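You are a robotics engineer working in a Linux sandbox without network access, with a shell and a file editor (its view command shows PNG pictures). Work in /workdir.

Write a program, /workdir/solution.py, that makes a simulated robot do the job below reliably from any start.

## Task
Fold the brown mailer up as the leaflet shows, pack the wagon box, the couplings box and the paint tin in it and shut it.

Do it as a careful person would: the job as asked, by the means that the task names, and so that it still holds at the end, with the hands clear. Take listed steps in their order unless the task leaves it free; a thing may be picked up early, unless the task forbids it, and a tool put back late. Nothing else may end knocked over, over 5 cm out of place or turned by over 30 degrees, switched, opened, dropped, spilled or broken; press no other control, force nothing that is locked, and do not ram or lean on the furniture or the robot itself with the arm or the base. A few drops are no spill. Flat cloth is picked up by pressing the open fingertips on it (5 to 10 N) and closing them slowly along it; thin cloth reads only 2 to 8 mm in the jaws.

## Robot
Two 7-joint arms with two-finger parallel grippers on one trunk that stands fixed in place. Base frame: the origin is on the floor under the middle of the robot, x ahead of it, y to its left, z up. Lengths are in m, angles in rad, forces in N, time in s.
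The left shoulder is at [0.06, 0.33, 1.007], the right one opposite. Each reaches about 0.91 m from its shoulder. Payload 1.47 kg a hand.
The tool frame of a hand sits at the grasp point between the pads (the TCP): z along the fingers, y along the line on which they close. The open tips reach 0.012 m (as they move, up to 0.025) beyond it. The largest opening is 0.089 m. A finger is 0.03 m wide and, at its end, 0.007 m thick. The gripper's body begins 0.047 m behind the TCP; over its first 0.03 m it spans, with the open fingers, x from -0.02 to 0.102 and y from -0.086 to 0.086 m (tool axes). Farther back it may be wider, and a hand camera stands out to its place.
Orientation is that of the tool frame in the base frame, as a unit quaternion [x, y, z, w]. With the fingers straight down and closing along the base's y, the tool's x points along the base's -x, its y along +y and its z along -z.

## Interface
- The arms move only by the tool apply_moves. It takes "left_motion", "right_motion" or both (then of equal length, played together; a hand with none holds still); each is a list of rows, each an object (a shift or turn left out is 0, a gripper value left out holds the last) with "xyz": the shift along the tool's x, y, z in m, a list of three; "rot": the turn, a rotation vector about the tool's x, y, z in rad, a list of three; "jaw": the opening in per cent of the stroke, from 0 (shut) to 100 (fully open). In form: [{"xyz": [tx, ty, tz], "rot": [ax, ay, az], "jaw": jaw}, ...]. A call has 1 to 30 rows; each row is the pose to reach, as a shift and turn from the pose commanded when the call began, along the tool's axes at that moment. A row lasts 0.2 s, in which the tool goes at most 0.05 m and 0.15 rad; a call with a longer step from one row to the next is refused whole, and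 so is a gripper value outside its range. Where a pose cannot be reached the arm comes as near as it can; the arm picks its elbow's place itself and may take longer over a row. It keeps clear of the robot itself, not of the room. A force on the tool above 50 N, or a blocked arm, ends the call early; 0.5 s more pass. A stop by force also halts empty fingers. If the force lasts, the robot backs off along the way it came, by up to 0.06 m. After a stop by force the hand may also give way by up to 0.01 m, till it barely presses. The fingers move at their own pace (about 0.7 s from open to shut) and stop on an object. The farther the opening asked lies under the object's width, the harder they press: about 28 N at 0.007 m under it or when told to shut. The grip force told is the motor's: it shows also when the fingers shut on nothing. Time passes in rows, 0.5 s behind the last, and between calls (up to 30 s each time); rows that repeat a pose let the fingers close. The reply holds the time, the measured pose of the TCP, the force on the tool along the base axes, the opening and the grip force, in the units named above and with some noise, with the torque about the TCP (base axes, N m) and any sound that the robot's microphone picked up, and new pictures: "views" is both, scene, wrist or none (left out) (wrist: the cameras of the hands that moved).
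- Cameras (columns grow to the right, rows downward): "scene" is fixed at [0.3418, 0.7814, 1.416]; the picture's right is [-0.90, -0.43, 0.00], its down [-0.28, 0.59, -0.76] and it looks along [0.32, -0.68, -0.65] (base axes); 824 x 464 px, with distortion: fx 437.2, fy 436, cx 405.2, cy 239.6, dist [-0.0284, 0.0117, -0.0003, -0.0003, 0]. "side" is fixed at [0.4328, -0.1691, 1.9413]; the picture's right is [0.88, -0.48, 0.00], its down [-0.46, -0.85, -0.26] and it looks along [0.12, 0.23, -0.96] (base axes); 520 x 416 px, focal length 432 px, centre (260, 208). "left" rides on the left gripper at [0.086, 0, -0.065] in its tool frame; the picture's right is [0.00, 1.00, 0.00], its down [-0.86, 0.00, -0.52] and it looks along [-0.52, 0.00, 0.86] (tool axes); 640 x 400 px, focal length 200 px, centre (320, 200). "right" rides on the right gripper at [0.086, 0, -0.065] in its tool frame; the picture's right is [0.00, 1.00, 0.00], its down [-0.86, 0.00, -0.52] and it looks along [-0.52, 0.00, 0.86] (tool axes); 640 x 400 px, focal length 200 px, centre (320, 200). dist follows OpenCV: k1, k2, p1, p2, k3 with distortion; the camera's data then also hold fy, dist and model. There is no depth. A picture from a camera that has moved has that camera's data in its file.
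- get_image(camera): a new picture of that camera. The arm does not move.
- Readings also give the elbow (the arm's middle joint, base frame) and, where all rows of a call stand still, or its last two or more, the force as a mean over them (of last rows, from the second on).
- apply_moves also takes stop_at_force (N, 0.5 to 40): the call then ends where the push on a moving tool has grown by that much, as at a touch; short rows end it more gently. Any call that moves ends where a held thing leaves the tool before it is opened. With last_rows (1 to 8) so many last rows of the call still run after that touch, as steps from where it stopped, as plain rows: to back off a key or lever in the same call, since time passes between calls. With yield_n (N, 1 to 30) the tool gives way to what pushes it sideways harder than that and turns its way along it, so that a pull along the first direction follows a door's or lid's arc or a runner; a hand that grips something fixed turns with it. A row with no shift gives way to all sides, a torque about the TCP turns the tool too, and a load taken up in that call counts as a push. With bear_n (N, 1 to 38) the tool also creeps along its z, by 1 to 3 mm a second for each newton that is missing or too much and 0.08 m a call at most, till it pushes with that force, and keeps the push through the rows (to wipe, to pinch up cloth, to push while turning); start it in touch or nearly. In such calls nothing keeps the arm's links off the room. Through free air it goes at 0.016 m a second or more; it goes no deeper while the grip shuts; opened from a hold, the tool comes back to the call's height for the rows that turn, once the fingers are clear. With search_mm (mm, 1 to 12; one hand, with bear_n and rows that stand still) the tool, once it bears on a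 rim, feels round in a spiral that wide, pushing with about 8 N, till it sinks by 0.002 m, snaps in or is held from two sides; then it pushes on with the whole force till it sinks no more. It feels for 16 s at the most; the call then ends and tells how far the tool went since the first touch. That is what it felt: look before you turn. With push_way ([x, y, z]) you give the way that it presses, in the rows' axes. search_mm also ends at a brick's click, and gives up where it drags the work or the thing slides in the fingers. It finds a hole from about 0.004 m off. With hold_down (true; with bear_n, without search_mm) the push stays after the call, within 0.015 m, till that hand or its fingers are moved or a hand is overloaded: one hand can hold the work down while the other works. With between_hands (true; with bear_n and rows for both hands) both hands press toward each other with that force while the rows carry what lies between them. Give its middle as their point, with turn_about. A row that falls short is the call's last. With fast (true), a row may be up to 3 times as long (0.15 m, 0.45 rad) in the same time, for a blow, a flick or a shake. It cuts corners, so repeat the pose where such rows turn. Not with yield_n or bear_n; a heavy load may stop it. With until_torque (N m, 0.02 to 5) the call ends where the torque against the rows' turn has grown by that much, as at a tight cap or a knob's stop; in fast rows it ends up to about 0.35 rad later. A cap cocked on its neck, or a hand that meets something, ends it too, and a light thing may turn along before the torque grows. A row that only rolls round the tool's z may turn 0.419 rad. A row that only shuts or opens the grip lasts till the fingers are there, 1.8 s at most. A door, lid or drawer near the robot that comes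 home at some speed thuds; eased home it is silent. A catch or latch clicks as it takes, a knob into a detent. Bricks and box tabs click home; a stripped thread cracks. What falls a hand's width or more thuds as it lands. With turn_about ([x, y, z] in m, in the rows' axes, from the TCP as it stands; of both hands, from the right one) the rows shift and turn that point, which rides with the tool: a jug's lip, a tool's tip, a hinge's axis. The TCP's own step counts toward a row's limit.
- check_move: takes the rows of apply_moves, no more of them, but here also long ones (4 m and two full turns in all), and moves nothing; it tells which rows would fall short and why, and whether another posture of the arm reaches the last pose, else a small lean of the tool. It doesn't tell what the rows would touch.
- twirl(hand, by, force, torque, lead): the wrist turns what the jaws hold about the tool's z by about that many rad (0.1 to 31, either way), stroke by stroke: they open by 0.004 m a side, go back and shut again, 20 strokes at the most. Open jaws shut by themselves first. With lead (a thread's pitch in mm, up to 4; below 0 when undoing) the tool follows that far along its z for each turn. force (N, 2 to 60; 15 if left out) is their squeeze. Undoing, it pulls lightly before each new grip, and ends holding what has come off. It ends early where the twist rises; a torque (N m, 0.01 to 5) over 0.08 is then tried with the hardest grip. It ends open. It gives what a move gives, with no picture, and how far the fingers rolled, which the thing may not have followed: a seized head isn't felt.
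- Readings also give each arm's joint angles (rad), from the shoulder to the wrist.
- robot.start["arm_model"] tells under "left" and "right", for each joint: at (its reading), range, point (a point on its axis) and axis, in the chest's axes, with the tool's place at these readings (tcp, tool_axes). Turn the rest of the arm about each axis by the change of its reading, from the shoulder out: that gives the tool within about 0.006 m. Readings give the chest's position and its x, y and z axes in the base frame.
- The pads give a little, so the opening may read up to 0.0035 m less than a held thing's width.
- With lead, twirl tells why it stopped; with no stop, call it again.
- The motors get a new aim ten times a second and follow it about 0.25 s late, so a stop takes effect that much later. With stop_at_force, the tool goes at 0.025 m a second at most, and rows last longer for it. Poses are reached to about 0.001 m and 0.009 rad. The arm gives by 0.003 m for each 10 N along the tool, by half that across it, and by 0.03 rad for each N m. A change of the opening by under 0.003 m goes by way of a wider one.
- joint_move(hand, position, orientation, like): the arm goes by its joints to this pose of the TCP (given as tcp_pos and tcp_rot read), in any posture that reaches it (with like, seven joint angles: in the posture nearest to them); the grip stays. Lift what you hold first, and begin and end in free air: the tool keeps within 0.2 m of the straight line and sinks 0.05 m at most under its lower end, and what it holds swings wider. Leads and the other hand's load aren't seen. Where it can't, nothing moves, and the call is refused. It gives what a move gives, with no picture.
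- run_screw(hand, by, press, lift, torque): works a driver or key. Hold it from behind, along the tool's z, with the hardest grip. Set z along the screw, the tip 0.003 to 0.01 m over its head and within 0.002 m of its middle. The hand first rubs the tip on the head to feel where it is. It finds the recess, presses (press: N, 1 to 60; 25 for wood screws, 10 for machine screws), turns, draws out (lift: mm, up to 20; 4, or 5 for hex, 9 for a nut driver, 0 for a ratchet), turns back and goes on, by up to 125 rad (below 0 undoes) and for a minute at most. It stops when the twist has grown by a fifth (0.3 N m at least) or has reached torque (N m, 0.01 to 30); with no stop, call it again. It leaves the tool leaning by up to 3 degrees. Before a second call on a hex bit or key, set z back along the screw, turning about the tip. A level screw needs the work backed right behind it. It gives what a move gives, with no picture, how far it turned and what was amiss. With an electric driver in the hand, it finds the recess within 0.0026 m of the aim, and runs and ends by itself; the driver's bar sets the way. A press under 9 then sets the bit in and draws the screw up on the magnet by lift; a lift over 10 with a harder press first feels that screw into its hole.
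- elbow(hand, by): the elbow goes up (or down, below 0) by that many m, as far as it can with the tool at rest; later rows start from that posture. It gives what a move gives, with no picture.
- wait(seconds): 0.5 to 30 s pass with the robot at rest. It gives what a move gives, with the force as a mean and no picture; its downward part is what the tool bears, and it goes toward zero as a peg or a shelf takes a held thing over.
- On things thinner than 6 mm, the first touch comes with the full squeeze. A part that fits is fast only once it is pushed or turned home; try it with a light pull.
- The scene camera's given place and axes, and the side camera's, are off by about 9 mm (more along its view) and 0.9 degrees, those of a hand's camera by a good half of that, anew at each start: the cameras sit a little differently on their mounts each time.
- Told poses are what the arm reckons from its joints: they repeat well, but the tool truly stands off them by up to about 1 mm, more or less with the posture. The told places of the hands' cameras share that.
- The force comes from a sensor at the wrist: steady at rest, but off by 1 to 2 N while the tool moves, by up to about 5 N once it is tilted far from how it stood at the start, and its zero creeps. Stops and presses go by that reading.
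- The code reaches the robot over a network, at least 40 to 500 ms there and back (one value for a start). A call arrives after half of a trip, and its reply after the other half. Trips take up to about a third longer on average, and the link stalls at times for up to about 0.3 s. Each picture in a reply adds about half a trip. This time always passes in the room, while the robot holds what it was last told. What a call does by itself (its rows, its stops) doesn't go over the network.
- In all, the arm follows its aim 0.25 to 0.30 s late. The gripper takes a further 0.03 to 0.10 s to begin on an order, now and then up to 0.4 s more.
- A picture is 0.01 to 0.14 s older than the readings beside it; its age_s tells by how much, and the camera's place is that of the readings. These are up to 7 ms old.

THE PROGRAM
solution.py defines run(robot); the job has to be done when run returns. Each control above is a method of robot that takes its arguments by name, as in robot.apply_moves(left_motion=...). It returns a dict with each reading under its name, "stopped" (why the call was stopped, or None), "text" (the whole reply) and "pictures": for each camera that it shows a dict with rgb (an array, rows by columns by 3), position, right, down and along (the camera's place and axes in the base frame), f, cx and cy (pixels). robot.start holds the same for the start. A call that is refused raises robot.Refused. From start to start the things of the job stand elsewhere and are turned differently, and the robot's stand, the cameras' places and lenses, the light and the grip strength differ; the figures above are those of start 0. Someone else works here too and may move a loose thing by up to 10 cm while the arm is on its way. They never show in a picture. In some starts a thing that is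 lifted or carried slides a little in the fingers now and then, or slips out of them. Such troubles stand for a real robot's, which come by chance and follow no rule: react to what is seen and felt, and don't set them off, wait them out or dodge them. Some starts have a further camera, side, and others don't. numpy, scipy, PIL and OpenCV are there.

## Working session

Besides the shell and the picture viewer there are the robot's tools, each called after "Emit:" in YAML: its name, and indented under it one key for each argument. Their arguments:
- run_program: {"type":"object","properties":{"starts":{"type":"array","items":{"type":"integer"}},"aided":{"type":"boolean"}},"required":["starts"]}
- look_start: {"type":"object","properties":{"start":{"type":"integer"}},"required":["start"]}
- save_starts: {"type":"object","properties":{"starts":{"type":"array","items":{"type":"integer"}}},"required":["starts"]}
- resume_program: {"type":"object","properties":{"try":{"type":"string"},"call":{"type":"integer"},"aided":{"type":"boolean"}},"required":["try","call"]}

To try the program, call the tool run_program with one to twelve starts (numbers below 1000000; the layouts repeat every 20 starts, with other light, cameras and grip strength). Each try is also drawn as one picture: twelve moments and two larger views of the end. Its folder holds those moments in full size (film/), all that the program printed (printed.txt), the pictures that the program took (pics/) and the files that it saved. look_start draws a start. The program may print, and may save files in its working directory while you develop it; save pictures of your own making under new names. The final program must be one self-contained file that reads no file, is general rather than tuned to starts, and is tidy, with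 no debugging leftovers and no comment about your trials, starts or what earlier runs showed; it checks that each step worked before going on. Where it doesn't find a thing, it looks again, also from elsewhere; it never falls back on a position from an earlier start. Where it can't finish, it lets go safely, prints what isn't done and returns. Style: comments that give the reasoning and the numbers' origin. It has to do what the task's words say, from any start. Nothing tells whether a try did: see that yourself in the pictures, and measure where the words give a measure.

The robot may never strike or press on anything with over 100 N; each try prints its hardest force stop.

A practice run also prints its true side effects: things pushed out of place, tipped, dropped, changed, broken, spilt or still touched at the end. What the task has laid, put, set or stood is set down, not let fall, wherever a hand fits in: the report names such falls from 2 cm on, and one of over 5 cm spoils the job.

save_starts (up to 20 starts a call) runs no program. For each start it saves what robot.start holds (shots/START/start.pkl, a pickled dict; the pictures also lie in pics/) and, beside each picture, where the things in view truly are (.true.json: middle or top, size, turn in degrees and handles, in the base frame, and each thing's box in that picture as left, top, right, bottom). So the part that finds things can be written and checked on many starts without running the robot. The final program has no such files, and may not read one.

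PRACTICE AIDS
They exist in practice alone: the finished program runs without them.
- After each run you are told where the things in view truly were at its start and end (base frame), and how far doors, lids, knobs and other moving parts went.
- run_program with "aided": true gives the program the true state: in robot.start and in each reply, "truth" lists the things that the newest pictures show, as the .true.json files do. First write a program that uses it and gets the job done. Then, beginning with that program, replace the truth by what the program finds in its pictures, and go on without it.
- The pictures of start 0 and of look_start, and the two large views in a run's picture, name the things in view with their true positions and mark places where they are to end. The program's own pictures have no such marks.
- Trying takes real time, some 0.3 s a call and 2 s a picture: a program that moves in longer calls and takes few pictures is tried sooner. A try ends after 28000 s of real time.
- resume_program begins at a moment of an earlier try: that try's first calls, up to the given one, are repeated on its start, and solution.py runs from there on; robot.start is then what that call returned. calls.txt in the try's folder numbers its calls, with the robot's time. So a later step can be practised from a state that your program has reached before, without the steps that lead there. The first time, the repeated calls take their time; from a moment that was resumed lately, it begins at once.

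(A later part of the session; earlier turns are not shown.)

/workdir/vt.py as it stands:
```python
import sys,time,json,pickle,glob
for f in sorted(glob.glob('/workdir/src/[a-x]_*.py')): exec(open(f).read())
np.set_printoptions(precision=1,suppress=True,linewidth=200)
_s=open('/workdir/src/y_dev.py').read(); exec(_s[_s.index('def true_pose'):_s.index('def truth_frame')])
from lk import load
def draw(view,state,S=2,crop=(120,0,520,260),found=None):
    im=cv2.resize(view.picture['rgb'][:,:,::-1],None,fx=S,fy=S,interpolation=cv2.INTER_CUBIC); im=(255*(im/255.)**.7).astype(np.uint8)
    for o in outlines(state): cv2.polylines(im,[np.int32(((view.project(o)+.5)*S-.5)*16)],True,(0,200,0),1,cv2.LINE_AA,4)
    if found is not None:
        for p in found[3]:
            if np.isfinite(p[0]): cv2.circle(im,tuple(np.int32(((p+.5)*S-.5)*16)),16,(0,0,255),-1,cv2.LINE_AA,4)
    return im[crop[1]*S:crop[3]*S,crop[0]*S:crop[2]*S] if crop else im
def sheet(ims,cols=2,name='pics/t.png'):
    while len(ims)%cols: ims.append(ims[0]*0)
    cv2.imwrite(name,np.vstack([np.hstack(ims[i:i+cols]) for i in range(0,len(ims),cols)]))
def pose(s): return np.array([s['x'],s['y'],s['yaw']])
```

```bash
cd /workdir && cat src/c_shape.py src/d_sight.py
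```

```text
# ---------------------------------------------------------------------------------------------
# The mailer's shape. Its frame stands on the table under the middle of the base, with u to the
# right and v toward the lid. Sizes are those of the flat blank, from crease to crease.

Panel = namedtuple("Panel", "parent hinge axis outline")


def cut_blank():
    def box(u0, u1, v0, v1):
        return [(u0, v0), (u1, v0), (u1, v1), (u0, v1)]

    corner = [(57.4 + 20 * cos(a), 263 + 20 * sin(a)) for a in (0, 30, 60, 90)]
    tuck = [(77.4, 227.1)] + corner
    ear = [(90, 59.5), (139, 59.5), (142.8, 63), (142.8, 100.3), (117, 114.3), (90, 116.2)]
    wing = [(82, 120.5), (100, 126), (112.5, 137.3), (126, 153.3), (134.3, 168), (134.3, 203.2), (82, 221.7)]
    panels = {"base": Panel(None, 0 * U, U, box(-93.2, 93.2, -56.5, 56.5)),
              "front": Panel("base", -56.5 * V, -U, box(-90, 90, -117.8, -56.5)),
              "back": Panel("base", 56.5 * V, U, box(-90, 90, 56.5, 117.5)),
              "lid": Panel("back", 117.5 * V, U, box(-82, 82, 117.5, 227.1)),
              "tuck": Panel("lid", 227.1 * V, U, tuck + [(-u, v) for u, v in tuck[::-1]])}
    for side, s in SIDE.items():
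        for name, parent, hinge, outline in (
                ("front ear", "front", 90, [(u, -v) for u, v in ear]),
                ("back ear", "back", 90, ear),
                ("outer", "base", 93.2, box(93.2, 154.2, -58, 58)),
                ("top", side + " outer", 154.2, box(154.2, 161.3, -54, 54)),
                ("inner", side + " top", 161.3, [(161.3, -54), (221, -51), (221, 51), (161.3, 54)]),
                ("wing", "lid", 82, wing)):
            panels[side + " " + name] = Panel(parent, s * hinge * U, -s * V, [(s * u, v) for u, v in outline])
    return {name: panel._replace(outline=np.array([(u, v, CARD / 2) for u, v in panel.outline]))
            for name, panel in panels.items()}


PANELS = cut_blank()
PLACE = ("x", "y", "yaw")


def flat_state(x, y, z, yaw):
    """A state gives the frame's place and each crease's fold in degrees. The lid's and the tuck's
    are counted from lying back on the table, since that is what the hands need to know."""
    return dict({name: 0.0 for name in PANELS}, x=x, y=y, z=z, yaw=yaw)


def folded(state):
    """For each panel the turn and shift that take it from the flat blank into the base frame."""
    def turned(axis, degrees):
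        return cv2.Rodrigues(axis * np.radians(degrees))[0]

    placed = {None: (turned(W, state["yaw"]), np.array([state["x"], state["y"], state["z"]]))}
    for name, panel in PANELS.items():
        R, t = placed[panel.parent]
        fold = turned(panel.axis, state[name] - (state[panel.parent] if name in ("lid", "tuck") else 0))
        hinge = panel.hinge + CARD / 2 * W
        placed[name] = R @ fold, R @ (hinge - fold @ hinge) + t
    return [placed[name] for name in PANELS]


def outlines(state):
    return [panel.outline @ R.T + t for panel, (R, t) in zip(PANELS.values(), folded(state))]


def rim_samples(spacing=7):
    """Points along all panels' edges, clear of the corners: panel number, place and edge direction."""
    samples = []
    for i, panel in enumerate(PANELS.values()):
        for a, b in zip(panel.outline, np.roll(panel.outline, -1, 0)):
            length = np.linalg.norm(b - a)
            count = int(round(length / spacing))
            samples += [(i, a + (b - a) * (k + 0.5) / count, (b - a) / length) for k in range(count)]
    # The model leaves out the thumb notch and the four tabs.
    plain = [(i, p, way) for i, p, way in samples
             if not (p[1] < -117 and abs(p[0]) < 13 or abs(p[0]) > 220 and 17 < abs(p[1]) < 43)]
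    return [np.array(column) for column in zip(*plain)]


RIM_PANEL, RIM_POINT, RIM_WAY = rim_samples()


def rim(state):
    """The samples in the base frame: places, edge directions and the panels' normals."""
    R, t = (np.array(column)[RIM_PANEL] for column in zip(*folded(state)))
    return np.einsum("nij,nj->ni", R, RIM_POINT) + t, np.einsum("nij,nj->ni", R, RIM_WAY), R[:, :, 2]


# ---------------------------------------------------------------------------------------------
# Seeing. The mailer is found by fitting the outline of its model to where the pictures show card.

CARD_RED = 0.34  # log(red / blue) of the brown card over that of the grey table, in any light


class View:
    """One picture. `mount` corrects the told camera: a shift in mm and a turn in degrees, in its own axes."""

    def __init__(self, name, picture, table_height, mount=np.zeros(6)):
        self.name, self.picture = name, picture
        self.mount(mount)
        rgb = picture["rgb"].astype(np.float32) + 6  # keeps the grain of black parts out of the ratios
        self.size = np.array(rgb.shape[1::-1])
        red, green = np.log(rgb[..., 0] / rgb[..., 2]), np.log(rgb[..., 0] / rgb[..., 1])
        # White balance on the table: the least red of the large, lit surfaces in the work area.
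        area = np.stack(np.meshgrid(np.arange(250, 900, 8), np.arange(-400, 600, 8), table_height), -1).reshape(-1, 3)
        pixels = self.project(area)
        column, row = pixels[self.shows(pixels)].astype(int).T
        lit = rgb[row, column].min(1) > 70
        if lit.sum() < 50:
            row, column = np.nonzero(rgb.min(2) > min(70, np.median(rgb.min(2)) - 1))
        else:
            row, column = row[lit], column[lit]
        grey = np.percentile(red[row, column], 30)
        plain = abs(red[row, column] - grey) < 0.03
        self.red, self.green = red - grey, green - np.median(green[row, column][plain])
        self.light = rgb.mean(2) / np.median(rgb[row, column][plain].mean(1))
        self.card = np.clip(self.red / CARD_RED, 0, 1)
        # Brown has 0.4 of that step between red and green too; red and yellow things have not.
        self.hue = self.green - 0.42 * self.red
        brown = (abs(self.hue) < 0.12) & (self.red < 2.5 * CARD_RED)
        self.votes = cv2.resize(np.clip(4 * self.card * brown - 2.2, -1, 1), None, fx=0.5, fy=0.5, interpolation=cv2.INTER_AREA)

    def mount(self, correction):
        told = np.stack([self.picture[axis] for axis in ("right", "down", "along")], 1)
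        self.position = np.array(self.picture["position"]) * 1000 + told @ correction[:3]
        self.axes = told @ cv2.Rodrigues(np.radians(correction[3:]))[0]

    def project(self, points):
        picture = self.picture
        local = (points - self.position) @ self.axes
        x, y = np.clip(local[:, :2] / np.maximum(local[:, 2:], 1), -3, 3).T
        if "dist" in picture:
            k1, k2, p1, p2, k3 = picture["dist"]
            r = np.minimum(x * x + y * y, 2)
            radial = 1 + k1 * r + k2 * r ** 2 + k3 * r ** 3
            x, y = x * radial + 2 * p1 * x * y + p2 * (r + 2 * x * x), y * radial + p1 * (r + 2 * y * y) + 2 * p2 * x * y
        return np.stack([picture["cx"] - 0.5 + picture["f"] * x, picture["cy"] - 0.5 + picture.get("fy", picture["f"]) * y], 1)

    def on_level(self, pixel, height):
        """Where a pixel's ray meets a level plane; without the lens's distortion, so a first guess only."""
        ray = self.axes @ [*(pixel - [self.picture["cx"], self.picture["cy"]]), self.picture["f"]]
        return self.position + ray * (height - self.position[2]) / min(ray[2], -1)

    def shows(self, pixels, margin=1):
        return ((pixels >= margin) & (pixels < self.size - margin)).all(-1)

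    def cover(self, polygons, scale):
        """A mask of the convex polygons (base frame), at `scale` times the picture's size."""
        mask = np.zeros((self.size[::-1] * scale).round().astype(int), np.uint8)
        pixels = np.int32(((self.project(np.vstack(polygons)) + 0.5) * scale - 0.5) * 16)
        start = 0
        for polygon in polygons:
            cv2.fillConvexPoly(mask, pixels[start:start + len(polygon)], 1, cv2.LINE_8, 4)
            start += len(polygon)
        return mask

    def edges(self, state, reach):
        """Look across the model's outline, `reach` pixels either way, for the step from card to
        table. Gives the samples on the outline, the face of the card that bounds it, the outward
        normals, and the pixels of the steps (NaN where there is none)."""
        points, ways, faces = rim(state)
        pixels = self.project(points)
        along = self.project(points + ways) - pixels
        normal = along[:, ::-1] * [1, -1] / (np.linalg.norm(along, axis=1)[:, None] + 1e-9)
        mask = self.cover(outlines(state), 1)

        def bare(sign):
            probes = pixels[:, None] + sign * normal[:, None] * np.array([2, 3.5, 5])[:, None]
            column, row = np.clip(probes.round().astype(int), 0, self.size - 1).T
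            return self.shows(probes).all(1) & ~mask[row, column].any(0)

        ahead, behind = bare(1), bare(-1)
        # A panel seen edge-on has too little width to show its colour.
        index = np.nonzero((ahead != behind) & (np.linalg.norm(along, axis=1) > 0.15))[0]
        if not len(index):
            return index, np.zeros(0), np.zeros((0, 2)), np.zeros((0, 2))
        normal, pixels = normal[index] * np.where(ahead[index], 1, -1)[:, None], pixels[index]
        face = np.sign(((self.project(points[index] + faces[index]) - pixels) * normal).sum(1))
        steps = np.arange(-reach - 3.5, reach + 3.6, 0.5)
        lines = np.float32(pixels[:, None] + steps[:, None] * normal[:, None])
        profile = cv2.remap(self.card, lines[..., 0], lines[..., 1], cv2.INTER_LINEAR, borderMode=cv2.BORDER_REPLICATE)
        windows = np.lib.stride_tricks.sliding_window_view(profile, 15, 1)
        fall = windows[..., 1:7].mean(2) - windows[..., 8:14].mean(2)
        best = np.argmax(fall - 0.15 * abs(steps[7:-7]) / reach, 1)
        window = windows[np.arange(len(index)), best]
        inside, outside = window[:, :4].mean(1), window[:, -4:].mean(1)
        share = np.clip((window[:, 3:12] - outside[:, None]) / (inside - outside + 1e-6)[:, None], 0, 1)
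        offset = steps[7:-7][best] + 0.5 * share.sum(1) - 2.25
        offset[(inside < 0.7) | (inside - outside < 0.35)] = np.nan
        return index, face, normal, pixels + offset[:, None] * normal


def support(views, state):
    """How well the model covers card and nothing else."""
    polygons = outlines(state)
    return sum(float(view.votes[view.cover(polygons, 0.5) > 0].sum()) for view in views)


def scan(views, state, **spans):
    """The best state on a grid round this one; each span is (half width, step). Where the
    pictures don't tell, as for a flap seen against other card, a small cost keeps it as it is."""
    grid = np.meshgrid(*[np.arange(-half, half + 1e-6, step) for half, step in spans.values()])
    changes = np.stack([axis.ravel() for axis in grid], 1)
    states = [dict(state, **{name: state[name] + by for name, by in zip(spans, change)}) for change in changes]
    return states[np.argmax([support(views, s) - 0.2 * np.linalg.norm(change) for s, change in zip(states, changes)])]


def fit_mailer(views, guesses, free, span=36):
    """Fit the place and the `free` creases, from each guess. Gives the best state and the share
    of its outline that the pictures bear out."""
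    fits = []
    for state in guesses:
        for half, step, turn, fold in ((span, 12, span // 3, 60), (12, 4, 6, 30)):
            state = scan(views, state, x=(half, step), y=(half, step), yaw=(turn, 6))
            for name in free:
                state = scan(views, state, **{name: (fold, fold / 10)})
        state, fitting = refine(views, state, PLACE + tuple(free))
        fits.append((state, fitting))
    return max(fits, key=lambda fit: support(views, fit[0]))


def refine(views, state, free, mounts=None):
    """Least squares on the outline's distances. With `mounts`, those cameras' corrections are
    fitted as well, in place. Gives the state and the share of the outline that fits."""
    cameras = list(mounts or ())
    guess = np.array([state[name] for name in free] + [value for name in cameras for value in mounts[name]])
    # Weak pulls toward the guess hold what the pictures don't show; the mounts' are the data sheet's.
    doubt = np.array([30 if name in PLACE else 10 for name in free] + [5, 5, 5, 0.5, 0.5, 0.5] * len(cameras))

    def apply(values):
        for i, name in enumerate(cameras):
            mounts[name] = values[len(free) + 6 * i:][:6]
        for view in views:
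            if view.name in cameras:
                view.mount(mounts[view.name])
        return dict(state, **dict(zip(free, values)))

    def misses(values, found):
        points, _, faces = rim(apply(values))
        return np.concatenate([((view.project(points[index] + faces[index] * face[:, None] * CARD / 2) - step) * normal).sum(1)
                               for view, (index, face, normal, step) in zip(views, found)])

    values = guess.copy()
    for reach in (10, 10, 7, 5, 3, 3, 3):
        found = [view.edges(apply(values), reach) for view in views]
        miss = misses(values, found)
        seen = np.isfinite(miss)
        slopes = np.stack([(misses(values + 0.01 * e, found) - miss)[seen] / 0.01 for e in np.eye(len(values))], 1)
        change = np.zeros(len(values))
        for _ in range(6):
            weight = 1 / (1 + ((miss[seen] + slopes @ change) / (reach / 4)) ** 2)
            change = -np.linalg.solve(slopes.T * weight @ slopes + np.diag(4 / doubt ** 2),
                                      slopes.T * weight @ miss[seen] + 4 * (values - guess) / doubt ** 2)
        values = values + change
    miss = misses(values, found)
    DEBUG.update(miss=miss, found=found)
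    return apply(values), float(np.sum(abs(np.nan_to_num(miss, nan=9)) < 1.3) / max(len(miss), 50))


def find_blank(views, height):
    """The flat blank anywhere on the table, by matching its shape to a map seen from above."""
    cell, corner, half = 5, np.array([-150, -750]), 64
    x, y = np.meshgrid(np.arange(300), np.arange(340))
    points = np.stack([x * cell + corner[0], y * cell + corner[1], 0 * x + height + CARD], -1).reshape(-1, 3)
    card, count = np.zeros(len(points)), np.full(len(points), 0.5)
    for view in views:
        pixels = view.project(points)
        seen = view.shows(pixels, 2)
        column, row = (pixels[seen] / 2).astype(int).T
        card[seen] += view.votes[row, column]
        count[seen] += 1
    card = np.float32(card / count).reshape(x.shape)
    best = []
    for yaw in range(0, 360, 5):
        shape = np.zeros((2 * half + 1,) * 2, np.uint8)
        for outline in outlines(flat_state(0, 0, 0, yaw)):
            cv2.fillConvexPoly(shape, np.int32((outline[:, :2] / cell + half) * 16), 1, cv2.LINE_8, 4)
        border = cv2.dilate(shape, cv2.getStructuringElement(cv2.MORPH_ELLIPSE, (15, 15))) - shape
        _, score, _, at = cv2.minMaxLoc(cv2.matchTemplate(card, np.float32(shape / shape.sum() - border / border.sum()), cv2.TM_CCORR))
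        best.append((score, *((np.array(at) + half) * cell + corner), yaw))
    score, x, y, yaw = max(best)
    return flat_state(float(x), float(y), height, float(wrap(yaw))), score


def find_table_edge(views, blank):
    """The x of the table's near edge: where its grey ends, going from the blank toward the robot.
    If that doesn't show, the blank tells how far the table comes at least."""
    nearest = np.vstack(outlines(blank))[:, 0].min() + 25
    x, y = np.meshgrid(np.arange(nearest + 60, 100, -5), np.arange(-200, 550, 10), indexing="ij")
    points = np.stack([x, y, 0 * x + blank["z"]], -1).reshape(-1, 3)
    grey = np.zeros(len(points), bool)
    for view in views:
        pixels = view.project(points)
        seen = view.shows(pixels)
        column, row = pixels[seen].round().astype(int).T
        grey[seen] |= (abs(view.red[row, column]) < 0.08) & (view.light[row, column] > 0.6)
    share = grey.reshape(x.shape).mean(1)
    DEBUG['share'] = share
    ends = np.nonzero(share[4:] < share[:-4] / 2 - 0.05)[0]
    return min(nearest, x[ends[0] + 3, 0]) if len(ends) else nearest


# Sizes in mm, and the colour: its least step from a View's `hue` of brown, and bounds on its `red`.
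Thing = namedtuple("Thing", "name size hue red")
WAGON = Thing("wagon box", (92, 42, 30), 0.06, (0.05, 9))
COUPLINGS = Thing("couplings box", (52, 36, 20), -0.06, (-9, 0.15))
TIN = Thing("paint tin", (34, 34, 30), -0.12, (0.55, 9))
FAN = np.array([(cos(a), sin(a)) for a in range(0, 360, 15)])


def corners(thing, x, y, z, yaw):
    """Of the thing's coloured part; the tin has a white rim 4 mm wide."""
    if thing is TIN:
        points = [(*(way * radius), up) for way in FAN for radius, up in ((17, 0), (17, 25), (13, 30))]
    else:
        points = np.array([(a, b, up) for a in (-0.5, 0.5) for b in (-0.5, 0.5) for up in (0, 1)]) * thing.size
    return points @ rot(W, yaw).T + [x, y, z]


def find_thing(view, thing, foot):
    """Where the thing stands at the height `foot`, and its yaw: the patch of its colour whose extent
    in all directions matches its shape. Labels and glare inside the patch don't matter. None if none does."""
    hue, red, light = (cv2.GaussianBlur(image, (0, 0), 0.7) for image in (view.hue, view.red, view.light))
    grain = 0.02 / light
    mask = np.uint8((hue * np.sign(thing.hue) > abs(thing.hue) + grain) & (red > thing.red[0]) & (red < thing.red[1]))
    mask = cv2.morphologyEx(mask, cv2.MORPH_CLOSE, np.ones((7, 7)))  # across the rim and the lettering
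    fits = []
    for contour in cv2.findContours(mask, cv2.RETR_EXTERNAL, cv2.CHAIN_APPROX_NONE)[0]:
        pixels = contour[:, 0]
        guess = view.on_level(pixels.mean(0), foot + thing.size[2] / 2)
        scale = (guess - view.position) @ view.axes[:, 2] / view.picture["f"]
        area = cv2.contourArea(cv2.convexHull(contour))
        if area < 40 or not 0.3 < area * scale ** 2 / (thing.size[0] * thing.size[1]) < 8 or not view.shows(pixels).all():
            continue
        extent = (pixels @ FAN.T).max(0)

        def misses(place):
            miss = extent - (view.project(corners(thing, place[0], place[1], foot, place[2])) @ FAN.T).max(0)
            return miss - np.clip(np.median(miss), -1.5, 1.5)  # blur moves the patch's border all round

        for yaw in (0, 60, 120):
            fit = least_squares(misses, [guess[0], guess[1], yaw], loss="soft_l1", max_nfev=20)
            fits.append((abs(fit.fun).mean() * scale, *fit.x))
    DEBUG['fits'] = sorted(fits)
    if not fits or min(fits)[0] > 4.5:
        return None
    _, x, y, yaw = min(fits)
    return np.array([x, y, foot]), yaw


DEBUG = {}
```

```bash
cd /workdir && cat mk lg g5.py lv.py; ls; ls tries 2>/dev/null | tail -20
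```

```text
#!/usr/bin/env python3
# mk [until=step] [from=run_startN:step]  -> dev build ;  mk final -> stripped build
import sys,glob,re,pickle,py_compile,time,os
os.chdir('/workdir'); a=dict((x.split('=')+[''])[:2] for x in sys.argv[1:])
s=''.join(open(f).read() for f in sorted(glob.glob('src/[a-x]_*.py')))
if 'final' in a:
    D='(say|log|heard|keep|report|broke|mark|DEBUG)'
    out=[]
    for l in s.split('\n'):
        if re.match(r'\s*'+D+r'[(.\[ ]',l) or 'steps = begin(' in l: continue
        out.append(re.sub(r'; '+D+r'\(.*','',l))
    s=re.sub(r'\n{4,}','\n\n\n','\n'.join(out)).rstrip()+'\n'
else:
    res=None
    if 'from' in a:
        run,step=a['from'].split(':'); f=glob.glob(f'runs/{run}/job_*{step}*.pkl'); assert len(f)==1,f
        blob=open(f[0],'rb').read(); res=(f[0].split('job_')[1][:-4].replace('_',' '),blob); print('resume',run,'call',pickle.loads(blob)['call'])
    s+=open('src/y_dev.py').read()+f"RESUME = {res!r}\nUNTIL = {a.get('until')!r}\n"
open('solution.py','w').write(s); py_compile.compile('solution.py',doraise=True); print('built',len(s.split('\n')),'lines',time.strftime('%T'))
#!/bin/bash
# lg [run] [start]
cd /workdir; n=$(ls runs | tail -1 | cut -d_ -f1); for d in runs/${1:-$n}_*${2}; do echo $d; grep -v -E '^(HEARD ..stops so|left_|right_|time:|r$|l$|$)' $d/log.txt | sed -E 's/; the commanded pose.*//; s/: the force on the tool changed.*//; s/\[ +/[/g; s/  +/ /g; s/ \]/]/g; s/\. / /g; s/\.\]/]/g; s/-0\b([^.])/0\1/g; s/ \| $//'; done; date +%T
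exec(open('vt.py').read())
def fte(views, blank):
    nearest = np.vstack(outlines(blank))[:, 0].min() + 25
    x, y = np.meshgrid(np.arange(nearest + 60, 100, -5), np.arange(-200, 550, 10), indexing="ij")
    points = np.stack([x, y, 0 * x + blank["z"]], -1).reshape(-1, 3)
    grey, count = np.zeros(len(points)), np.zeros(len(points))
    for view in views:
        pixels = view.project(points)
        seen = np.nonzero(view.shows(pixels))[0]
        column, row = pixels[seen].round().astype(int).T
        grey[seen] += (abs(view.red[row, column]) < 0.08) & (view.light[row, column] > 0.6)
        count[seen] += 1 - view.cover(outlines(blank), 1)[row, column]
    return x[:,0], grey.reshape(x.shape).sum(1) / (count.reshape(x.shape).sum(1) + 1)
for run in sorted(glob.glob('runs/057_*')):
    D=[load(f) for f in sorted(glob.glob(run+'/view_*'))[:5]]
    views=[View(h,p,740,D[4]['mounts'][h]) for d in D[:4] for h,p in d['pictures'].items()]
    x,sh=fte(views,D[4]['state']); i=np.argmax(sh[:-4]-sh[4:]); print(run[9:],round(x[0]),round(x[i+2]),''.join(str(min(9,int(v*10))) for v in sh), [l for l in open(run+'/log.txt') if l.startswith('edge ') and 'flat' in l][0][:9])
import sys,glob; from lk import *
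ims=[]
for a in sys.argv[2:]:
    s,n=a.split(':'); d=load(glob.glob(f'runs/{sys.argv[1]}_start{s}/view_{int(n):03d}*')[0]); ims.append(list(d['pictures'].values())[0]['rgb'][:,:,::-1])
c=3 if len(ims)>4 or len(ims)==3 else 2
while len(ims)%c: ims.append(ims[0]*0)
cv2.imwrite('pics/t.png',np.vstack([np.hstack(ims[i:i+c]) for i in range(0,len(ims),c)]))
__pycache__
c1.py
chk.py
exp.py
g1.py
g2.py
g3.py
g4.py
g5.py
geom_avg.py
kin.py
lay2.py
layout.py
lg
lib0.py
lk.py
lq
lv.py
mk
ortho.py
ov.py
pics
reach.py
runs
shots
show_truth.py
smoke.py
solution.py
src
src_055
start0
tile.py
v1.py
v2.py
v3.py
v4.py
v5.py
vt.py
```

```bash
cd /workdir; ./lg 057 start7 | sed -n '/STEP lock the right/,$p' | head -120
```

```text
STEP lock the right side wall call=157 t=385
pushed t=403 L e[-1 5 9] F[-1 -1 18] w0 R e[8 0 2] F[13 -4 11] w89 | bw=67 fw=62 lbe=78 lfe=81 low=18 lwt=20 rbe=80 rfe=81 M[3 2 1] 0 0
curl t=410 L e[-1 5 9] F[-2 -1 19] w0 R e[0 0 -1] F[1 0 1] w89 | bw=66 fw=62 lbe=78 lfe=81 low=18 lwt=20 rbe=80 rfe=81 riw=12 row=59 rwt=27 M[1 2 1] 0 0
off t=412 L e[-1 5 9] F[-3 0 18] w0 | bw=66 fw=62 lbe=78 lfe=81 low=18 lwt=20 rbe=80 rfe=81 riw=5 row=26 rwt=13 M[1 2 1] 0 0
on ears t=415 L e[-1 2 3] F[0 0 7] w89 | bw=65 fw=66 lbe=77 lfe=80 liw=4 low=18 lwt=20 riw=5 row=26 rwt=13 M[2 1 2] 0 0
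raise t=421 L e[-1 1 3] F[-1 0 6] w89 | lbe=76 lfe=80 liw=4 low=18 lwt=20 rbe=80 rfe=81 riw=9 row=66 rwt=22 M[2 1 1] 0 0
upright t=422 L e[-1 2 4] F[-1 0 7] w80 | lbe=77 lfe=80 liw=4 low=18 lwt=20 rbe=82 rfe=81 riw=9 row=66 rwt=22 M[2 1 1] 0 0
upright t=424 L e[-1 2 3] F[0 0 6] w70 | lbe=77 lfe=81 liw=4 low=18 lwt=20 rbe=86 rfe=85 riw=9 row=66 rwt=22 M[2 1 2] 0 0
upright t=430 L e[-1 2 3] F[1 0 6] w62 | lbe=77 lfe=81 liw=4 low=17 lwt=20 rbe=87 riw=9 row=66 rwt=22 M[2 1 2] 0 0
up t=432 L e[-1 1 3] F[-1 0 6] w62 R e[-1 1 0] F[0 1 3] w60 | lbe=77 lfe=82 liw=4 low=17 lwt=20 rbe=90 rfe=90 riw=14 row=90 rwt=44 M[1 0 1] 0 0
mid t=435 L e[-1 1 2] F[0 0 6] w62 R e[-1 0 0] F[1 0 4] w47 | lbe=77 lfe=82 liw=4 low=17 lwt=20 rbe=90 rfe=90 riw=26 row=90 rwt=99 M[1 0 1] 0 0
low t=438 L e[0 1 2] F[0 -1 6] w61 R e[-2 0 5] F[1 0 10] w16 | lbe=74 lfe=79 liw=4 low=17 lwt=20 rbe=89 rfe=89 riw=100 row=89 rwt=73 M[0 0 1] 0 0
pinch t=440 L e[-1 1 2] F[0 0 5] w61 R e[-2 0 3] F[-1 0 7] w9 | lbe=73 lfe=78 liw=4 low=17 lwt=20 rbe=90 rfe=90 riw=110 row=90 rwt=70 M[-1 0 1] 0 0
9.2
unheld t=442 R e[-2 0 3] F[0 0 7] w9 | bw=87 fw=87 lbe=72 lfe=77 l=-23 rbe=90 rfe=90 riw=109 row=90 rwt=71 M[-1 0 2] 0 0
open t=445 R e[-2 0 3] F[0 0 0] w30 | bw=83 fw=82 lbe=72 lfe=77 l=-23 rbe=90 rfe=90 riw=105 row=90 rwt=74 M[0 -1 1] 0 0
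seat t=450 R e[-5 3 12] F[-1 1 15] w0 | bw=83 fw=83 lfe=77 l=-23 rbe=89 rfe=90 riw=101 row=90 rwt=78 tf=17 M[0 0 2] 0 1
away t=454 | lbe=72 lfe=77 liw=4 low=17 lwt=20 rfe=90 riw=100 row=90 rwt=79 M[1 -1 1] 0 0
clicks 0
share 0.8801020408163265
LOOK v31 t=462 (430,223,740.1,-90) err[0 1.6 0.4] front=83 back=84 lid=61 tuck=77 lfe=82 lbe=81 lo=21 lt=21 rfe=90 rbe=90 ro=88 rt=85 ri=95
STEP lock the left side wall call=189 t=462
raise t=485 L e[0 -1 1] F[-1 0 1] w20 R e[-4 3 14] F[1 -1 18] w0 | bw=83 fw=83 lfe=82 liw=13 low=52 lwt=44 rbe=90 rfe=90 riw=100 row=90 rwt=79 M[1 1 1] 0 0
up t=488 L e[1 -1 2] F[-2 -2 1] w60 R e[-4 3 14] F[1 -1 18] w0 | bw=83 lbe=90 lfe=90 liw=13 low=90 lwt=46 rbe=90 rfe=90 riw=100 row=90 rwt=79 M[1 1 1] 0 0
RESUME stopped in row 8 (left hand): the held thing left the tool; the comman 0
mid t=492 L e[0 0 1] F[-1 0 2] w46 R e[-4 3 14] F[3 -2 20] w0 | bw=83 lbe=90 lfe=90 liw=48 low=90 lwt=83 rbe=90 rfe=89 riw=100 row=90 rwt=79 M[1 1 1] 0 0
RESUME stopped in row 7 (left hand): the held thing left the tool; the comman 0
low t=497 L e[0 0 -1] F[-1 -1 -1] w14 R e[-5 4 14] F[1 0 19] w0 | bw=84 lbe=90 lfe=90 liw=106 low=90 lwt=70 rbe=90 rfe=90 riw=100 row=90 rwt=80 M[0 1 1] 0 0
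pinch t=499 L e[-1 -1 0] F[0 -1 -5] w9 R e[-5 4 14] F[1 0 19] w0 | bw=84 lbe=90 lfe=90 liw=110 low=90 lwt=70 rbe=90 rfe=89 riw=100 row=90 rwt=80 M[0 1 2] 0 1
9.2
open t=501 R e[-5 3 14] F[1 0 19] w0 | bw=83 lbe=90 lfe=90 liw=109 low=90 lwt=70 rbe=89 rfe=89 riw=100 row=90 rwt=80 M[-1 0 1] 1 0
seat t=506 L e[0 5 12] F[0 -4 24] w0 R e[-5 3 14] F[0 1 18] w0 | bw=83 fw=83 lfe=90 liw=109 low=90 lwt=70 rbe=89 rfe=89 riw=100 row=90 rwt=80 M[-1 0 1] 1 0
away t=512 R e[-5 3 14] F[0 0 19] w0 | bw=83 fw=83 liw=109 low=90 lwt=69 l=-23 rbe=89 rfe=89 riw=100 row=90 rwt=80 M[-1 0 1] 1 0
clicks 0
share 0.9122807017543859
LOOK v33 t=524 (430,225,740.1,-89) err[0.2 1.8 -0.1] front=83 back=85 lid=61 tuck=77 lfe=82 lbe=81 lo=51 lt=53 li=50 rfe=90 rbe=90 ro=88 rt=85 ri=95
raise t=547 R e[-5 3 13] F[-1 0 17] w0 | bw=83 fw=83 lfe=81 liw=65 low=51 lwt=46 rbe=89 rfe=89 riw=100 row=90 rwt=80 M[2 0 1] 0 0
up t=550 L e[0 2 2] F[-1 2 3] w62 R e[-5 3 13] F[-1 0 17] w0 | bw=83 lbe=87 lfe=87 liw=59 low=78 lwt=56 rbe=89 rfe=89 riw=100 row=90 rwt=80 M[2 0 1] 0 0
mid t=553 L e[-3 3 3] F[-7 2 6] w51 R e[-4 3 14] F[2 -1 18] w0 | bw=83 lbe=98 lfe=98 liw=75 low=91 lwt=65 rbe=89 rfe=89 riw=100 row=90 rwt=80 M[3 -1 1] 0 0
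RESUME stopped in row 7 (left hand): the force on the tool passed its limit a 0
RESUME stopped in row 3 (left hand): the force on the tool passed its limit a 0
TROUBLE stopped in row 3 (left hand): the force on the tool passed its limit at 55 N (the readings are from after the stop)
share 0.9025974025974026
LOOK v35 t=567 (435,215,740.1,-90) err[0 1.6 0.1] front=83 back=84 lid=61 tuck=78 lfe=82 lbe=81 lo=89 lt=46 li=50 rfe=90 rbe=90 ro=88 rt=85 ri=95
raise t=592 R e[-5 4 14] F[1 0 18] w0 | bw=83 fw=83 lfe=81 liw=65 low=52 lwt=46 rbe=89 rfe=89 riw=100 row=90 rwt=80 M[2 1 1] 0 0
up t=595 L e[-2 1 2] F[-1 1 3] w62 R e[-5 4 14] F[1 0 17] w0 | bw=83 lbe=87 lfe=87 liw=59 low=78 lwt=56 rbe=89 rfe=89 riw=100 row=90 rwt=80 M[2 1 1] 0 0
mid t=597 L e[-4 3 4] F[-7 3 6] w51 R e[-5 3 14] F[2 -1 18] w0 | bw=83 lbe=99 lfe=99 liw=73 low=91 lwt=65 rbe=89 rfe=89 riw=100 row=90 rwt=80 M[2 0 1] 1 0
RESUME stopped in row 7 (left hand): the force on the tool passed its limit a 0
RESUME stopped in row 3 (left hand): the force on the tool passed its limit a 0
TROUBLE stopped in row 3 (left hand): the force on the tool passed its limit at 62 N (the readings are from after the stop)
share 0.8869778869778869
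LOOK v37 t=618 (435,222,740.1,-90) err[0.2 1.8 0.2] front=83 back=84 lid=62 tuck=78 lfe=82 lbe=81 lo=52 lt=53 li=50 rfe=90 rbe=90 ro=88 rt=85 ri=95
raise t=641 R e[-5 5 14] F[0 0 17] w0 | bw=83 fw=83 lbe=81 liw=65 low=52 lwt=47 rbe=89 rfe=89 riw=100 row=90 rwt=80 M[1 0 1] 0 0
up t=643 L e[-1 3 2] F[-1 1 3] w62 R e[-5 4 14] F[1 -1 17] w0 | bw=83 lbe=87 lfe=87 liw=58 low=78 lwt=57 rbe=89 rfe=89 riw=100 row=90 rwt=80 M[1 0 1] 0 0
mid t=646 L e[-3 4 3] F[-7 3 5] w51 R e[-4 4 14] F[2 -2 18] w0 | bw=83 lbe=98 lfe=98 liw=75 low=91 lwt=64 rbe=89 rfe=89 riw=100 row=90 rwt=80 M[2 -1 1] 1 0
RESUME stopped in row 7 (left hand): the force on the tool passed its limit a 0
RESUME stopped in row 3 (left hand): the force on the tool passed its limit a 0
TROUBLE stopped in row 3 (left hand): the force on the tool passed its limit at 58 N (the readings are from after the stop)
share 0.9077306733167082
LOOK v39 t=667 (435,226,740.1,-90) err[0.7 2 0] front=83 back=84 lid=62 tuck=78 lfe=82 lbe=81 lo=52 lt=52 li=50 rfe=90 rbe=90 ro=88 rt=85 ri=95
TROUBLE four attempts failed ['<lambda>:1335', 'lock_side:1263', 'attempt:1146']
18:42:28
```

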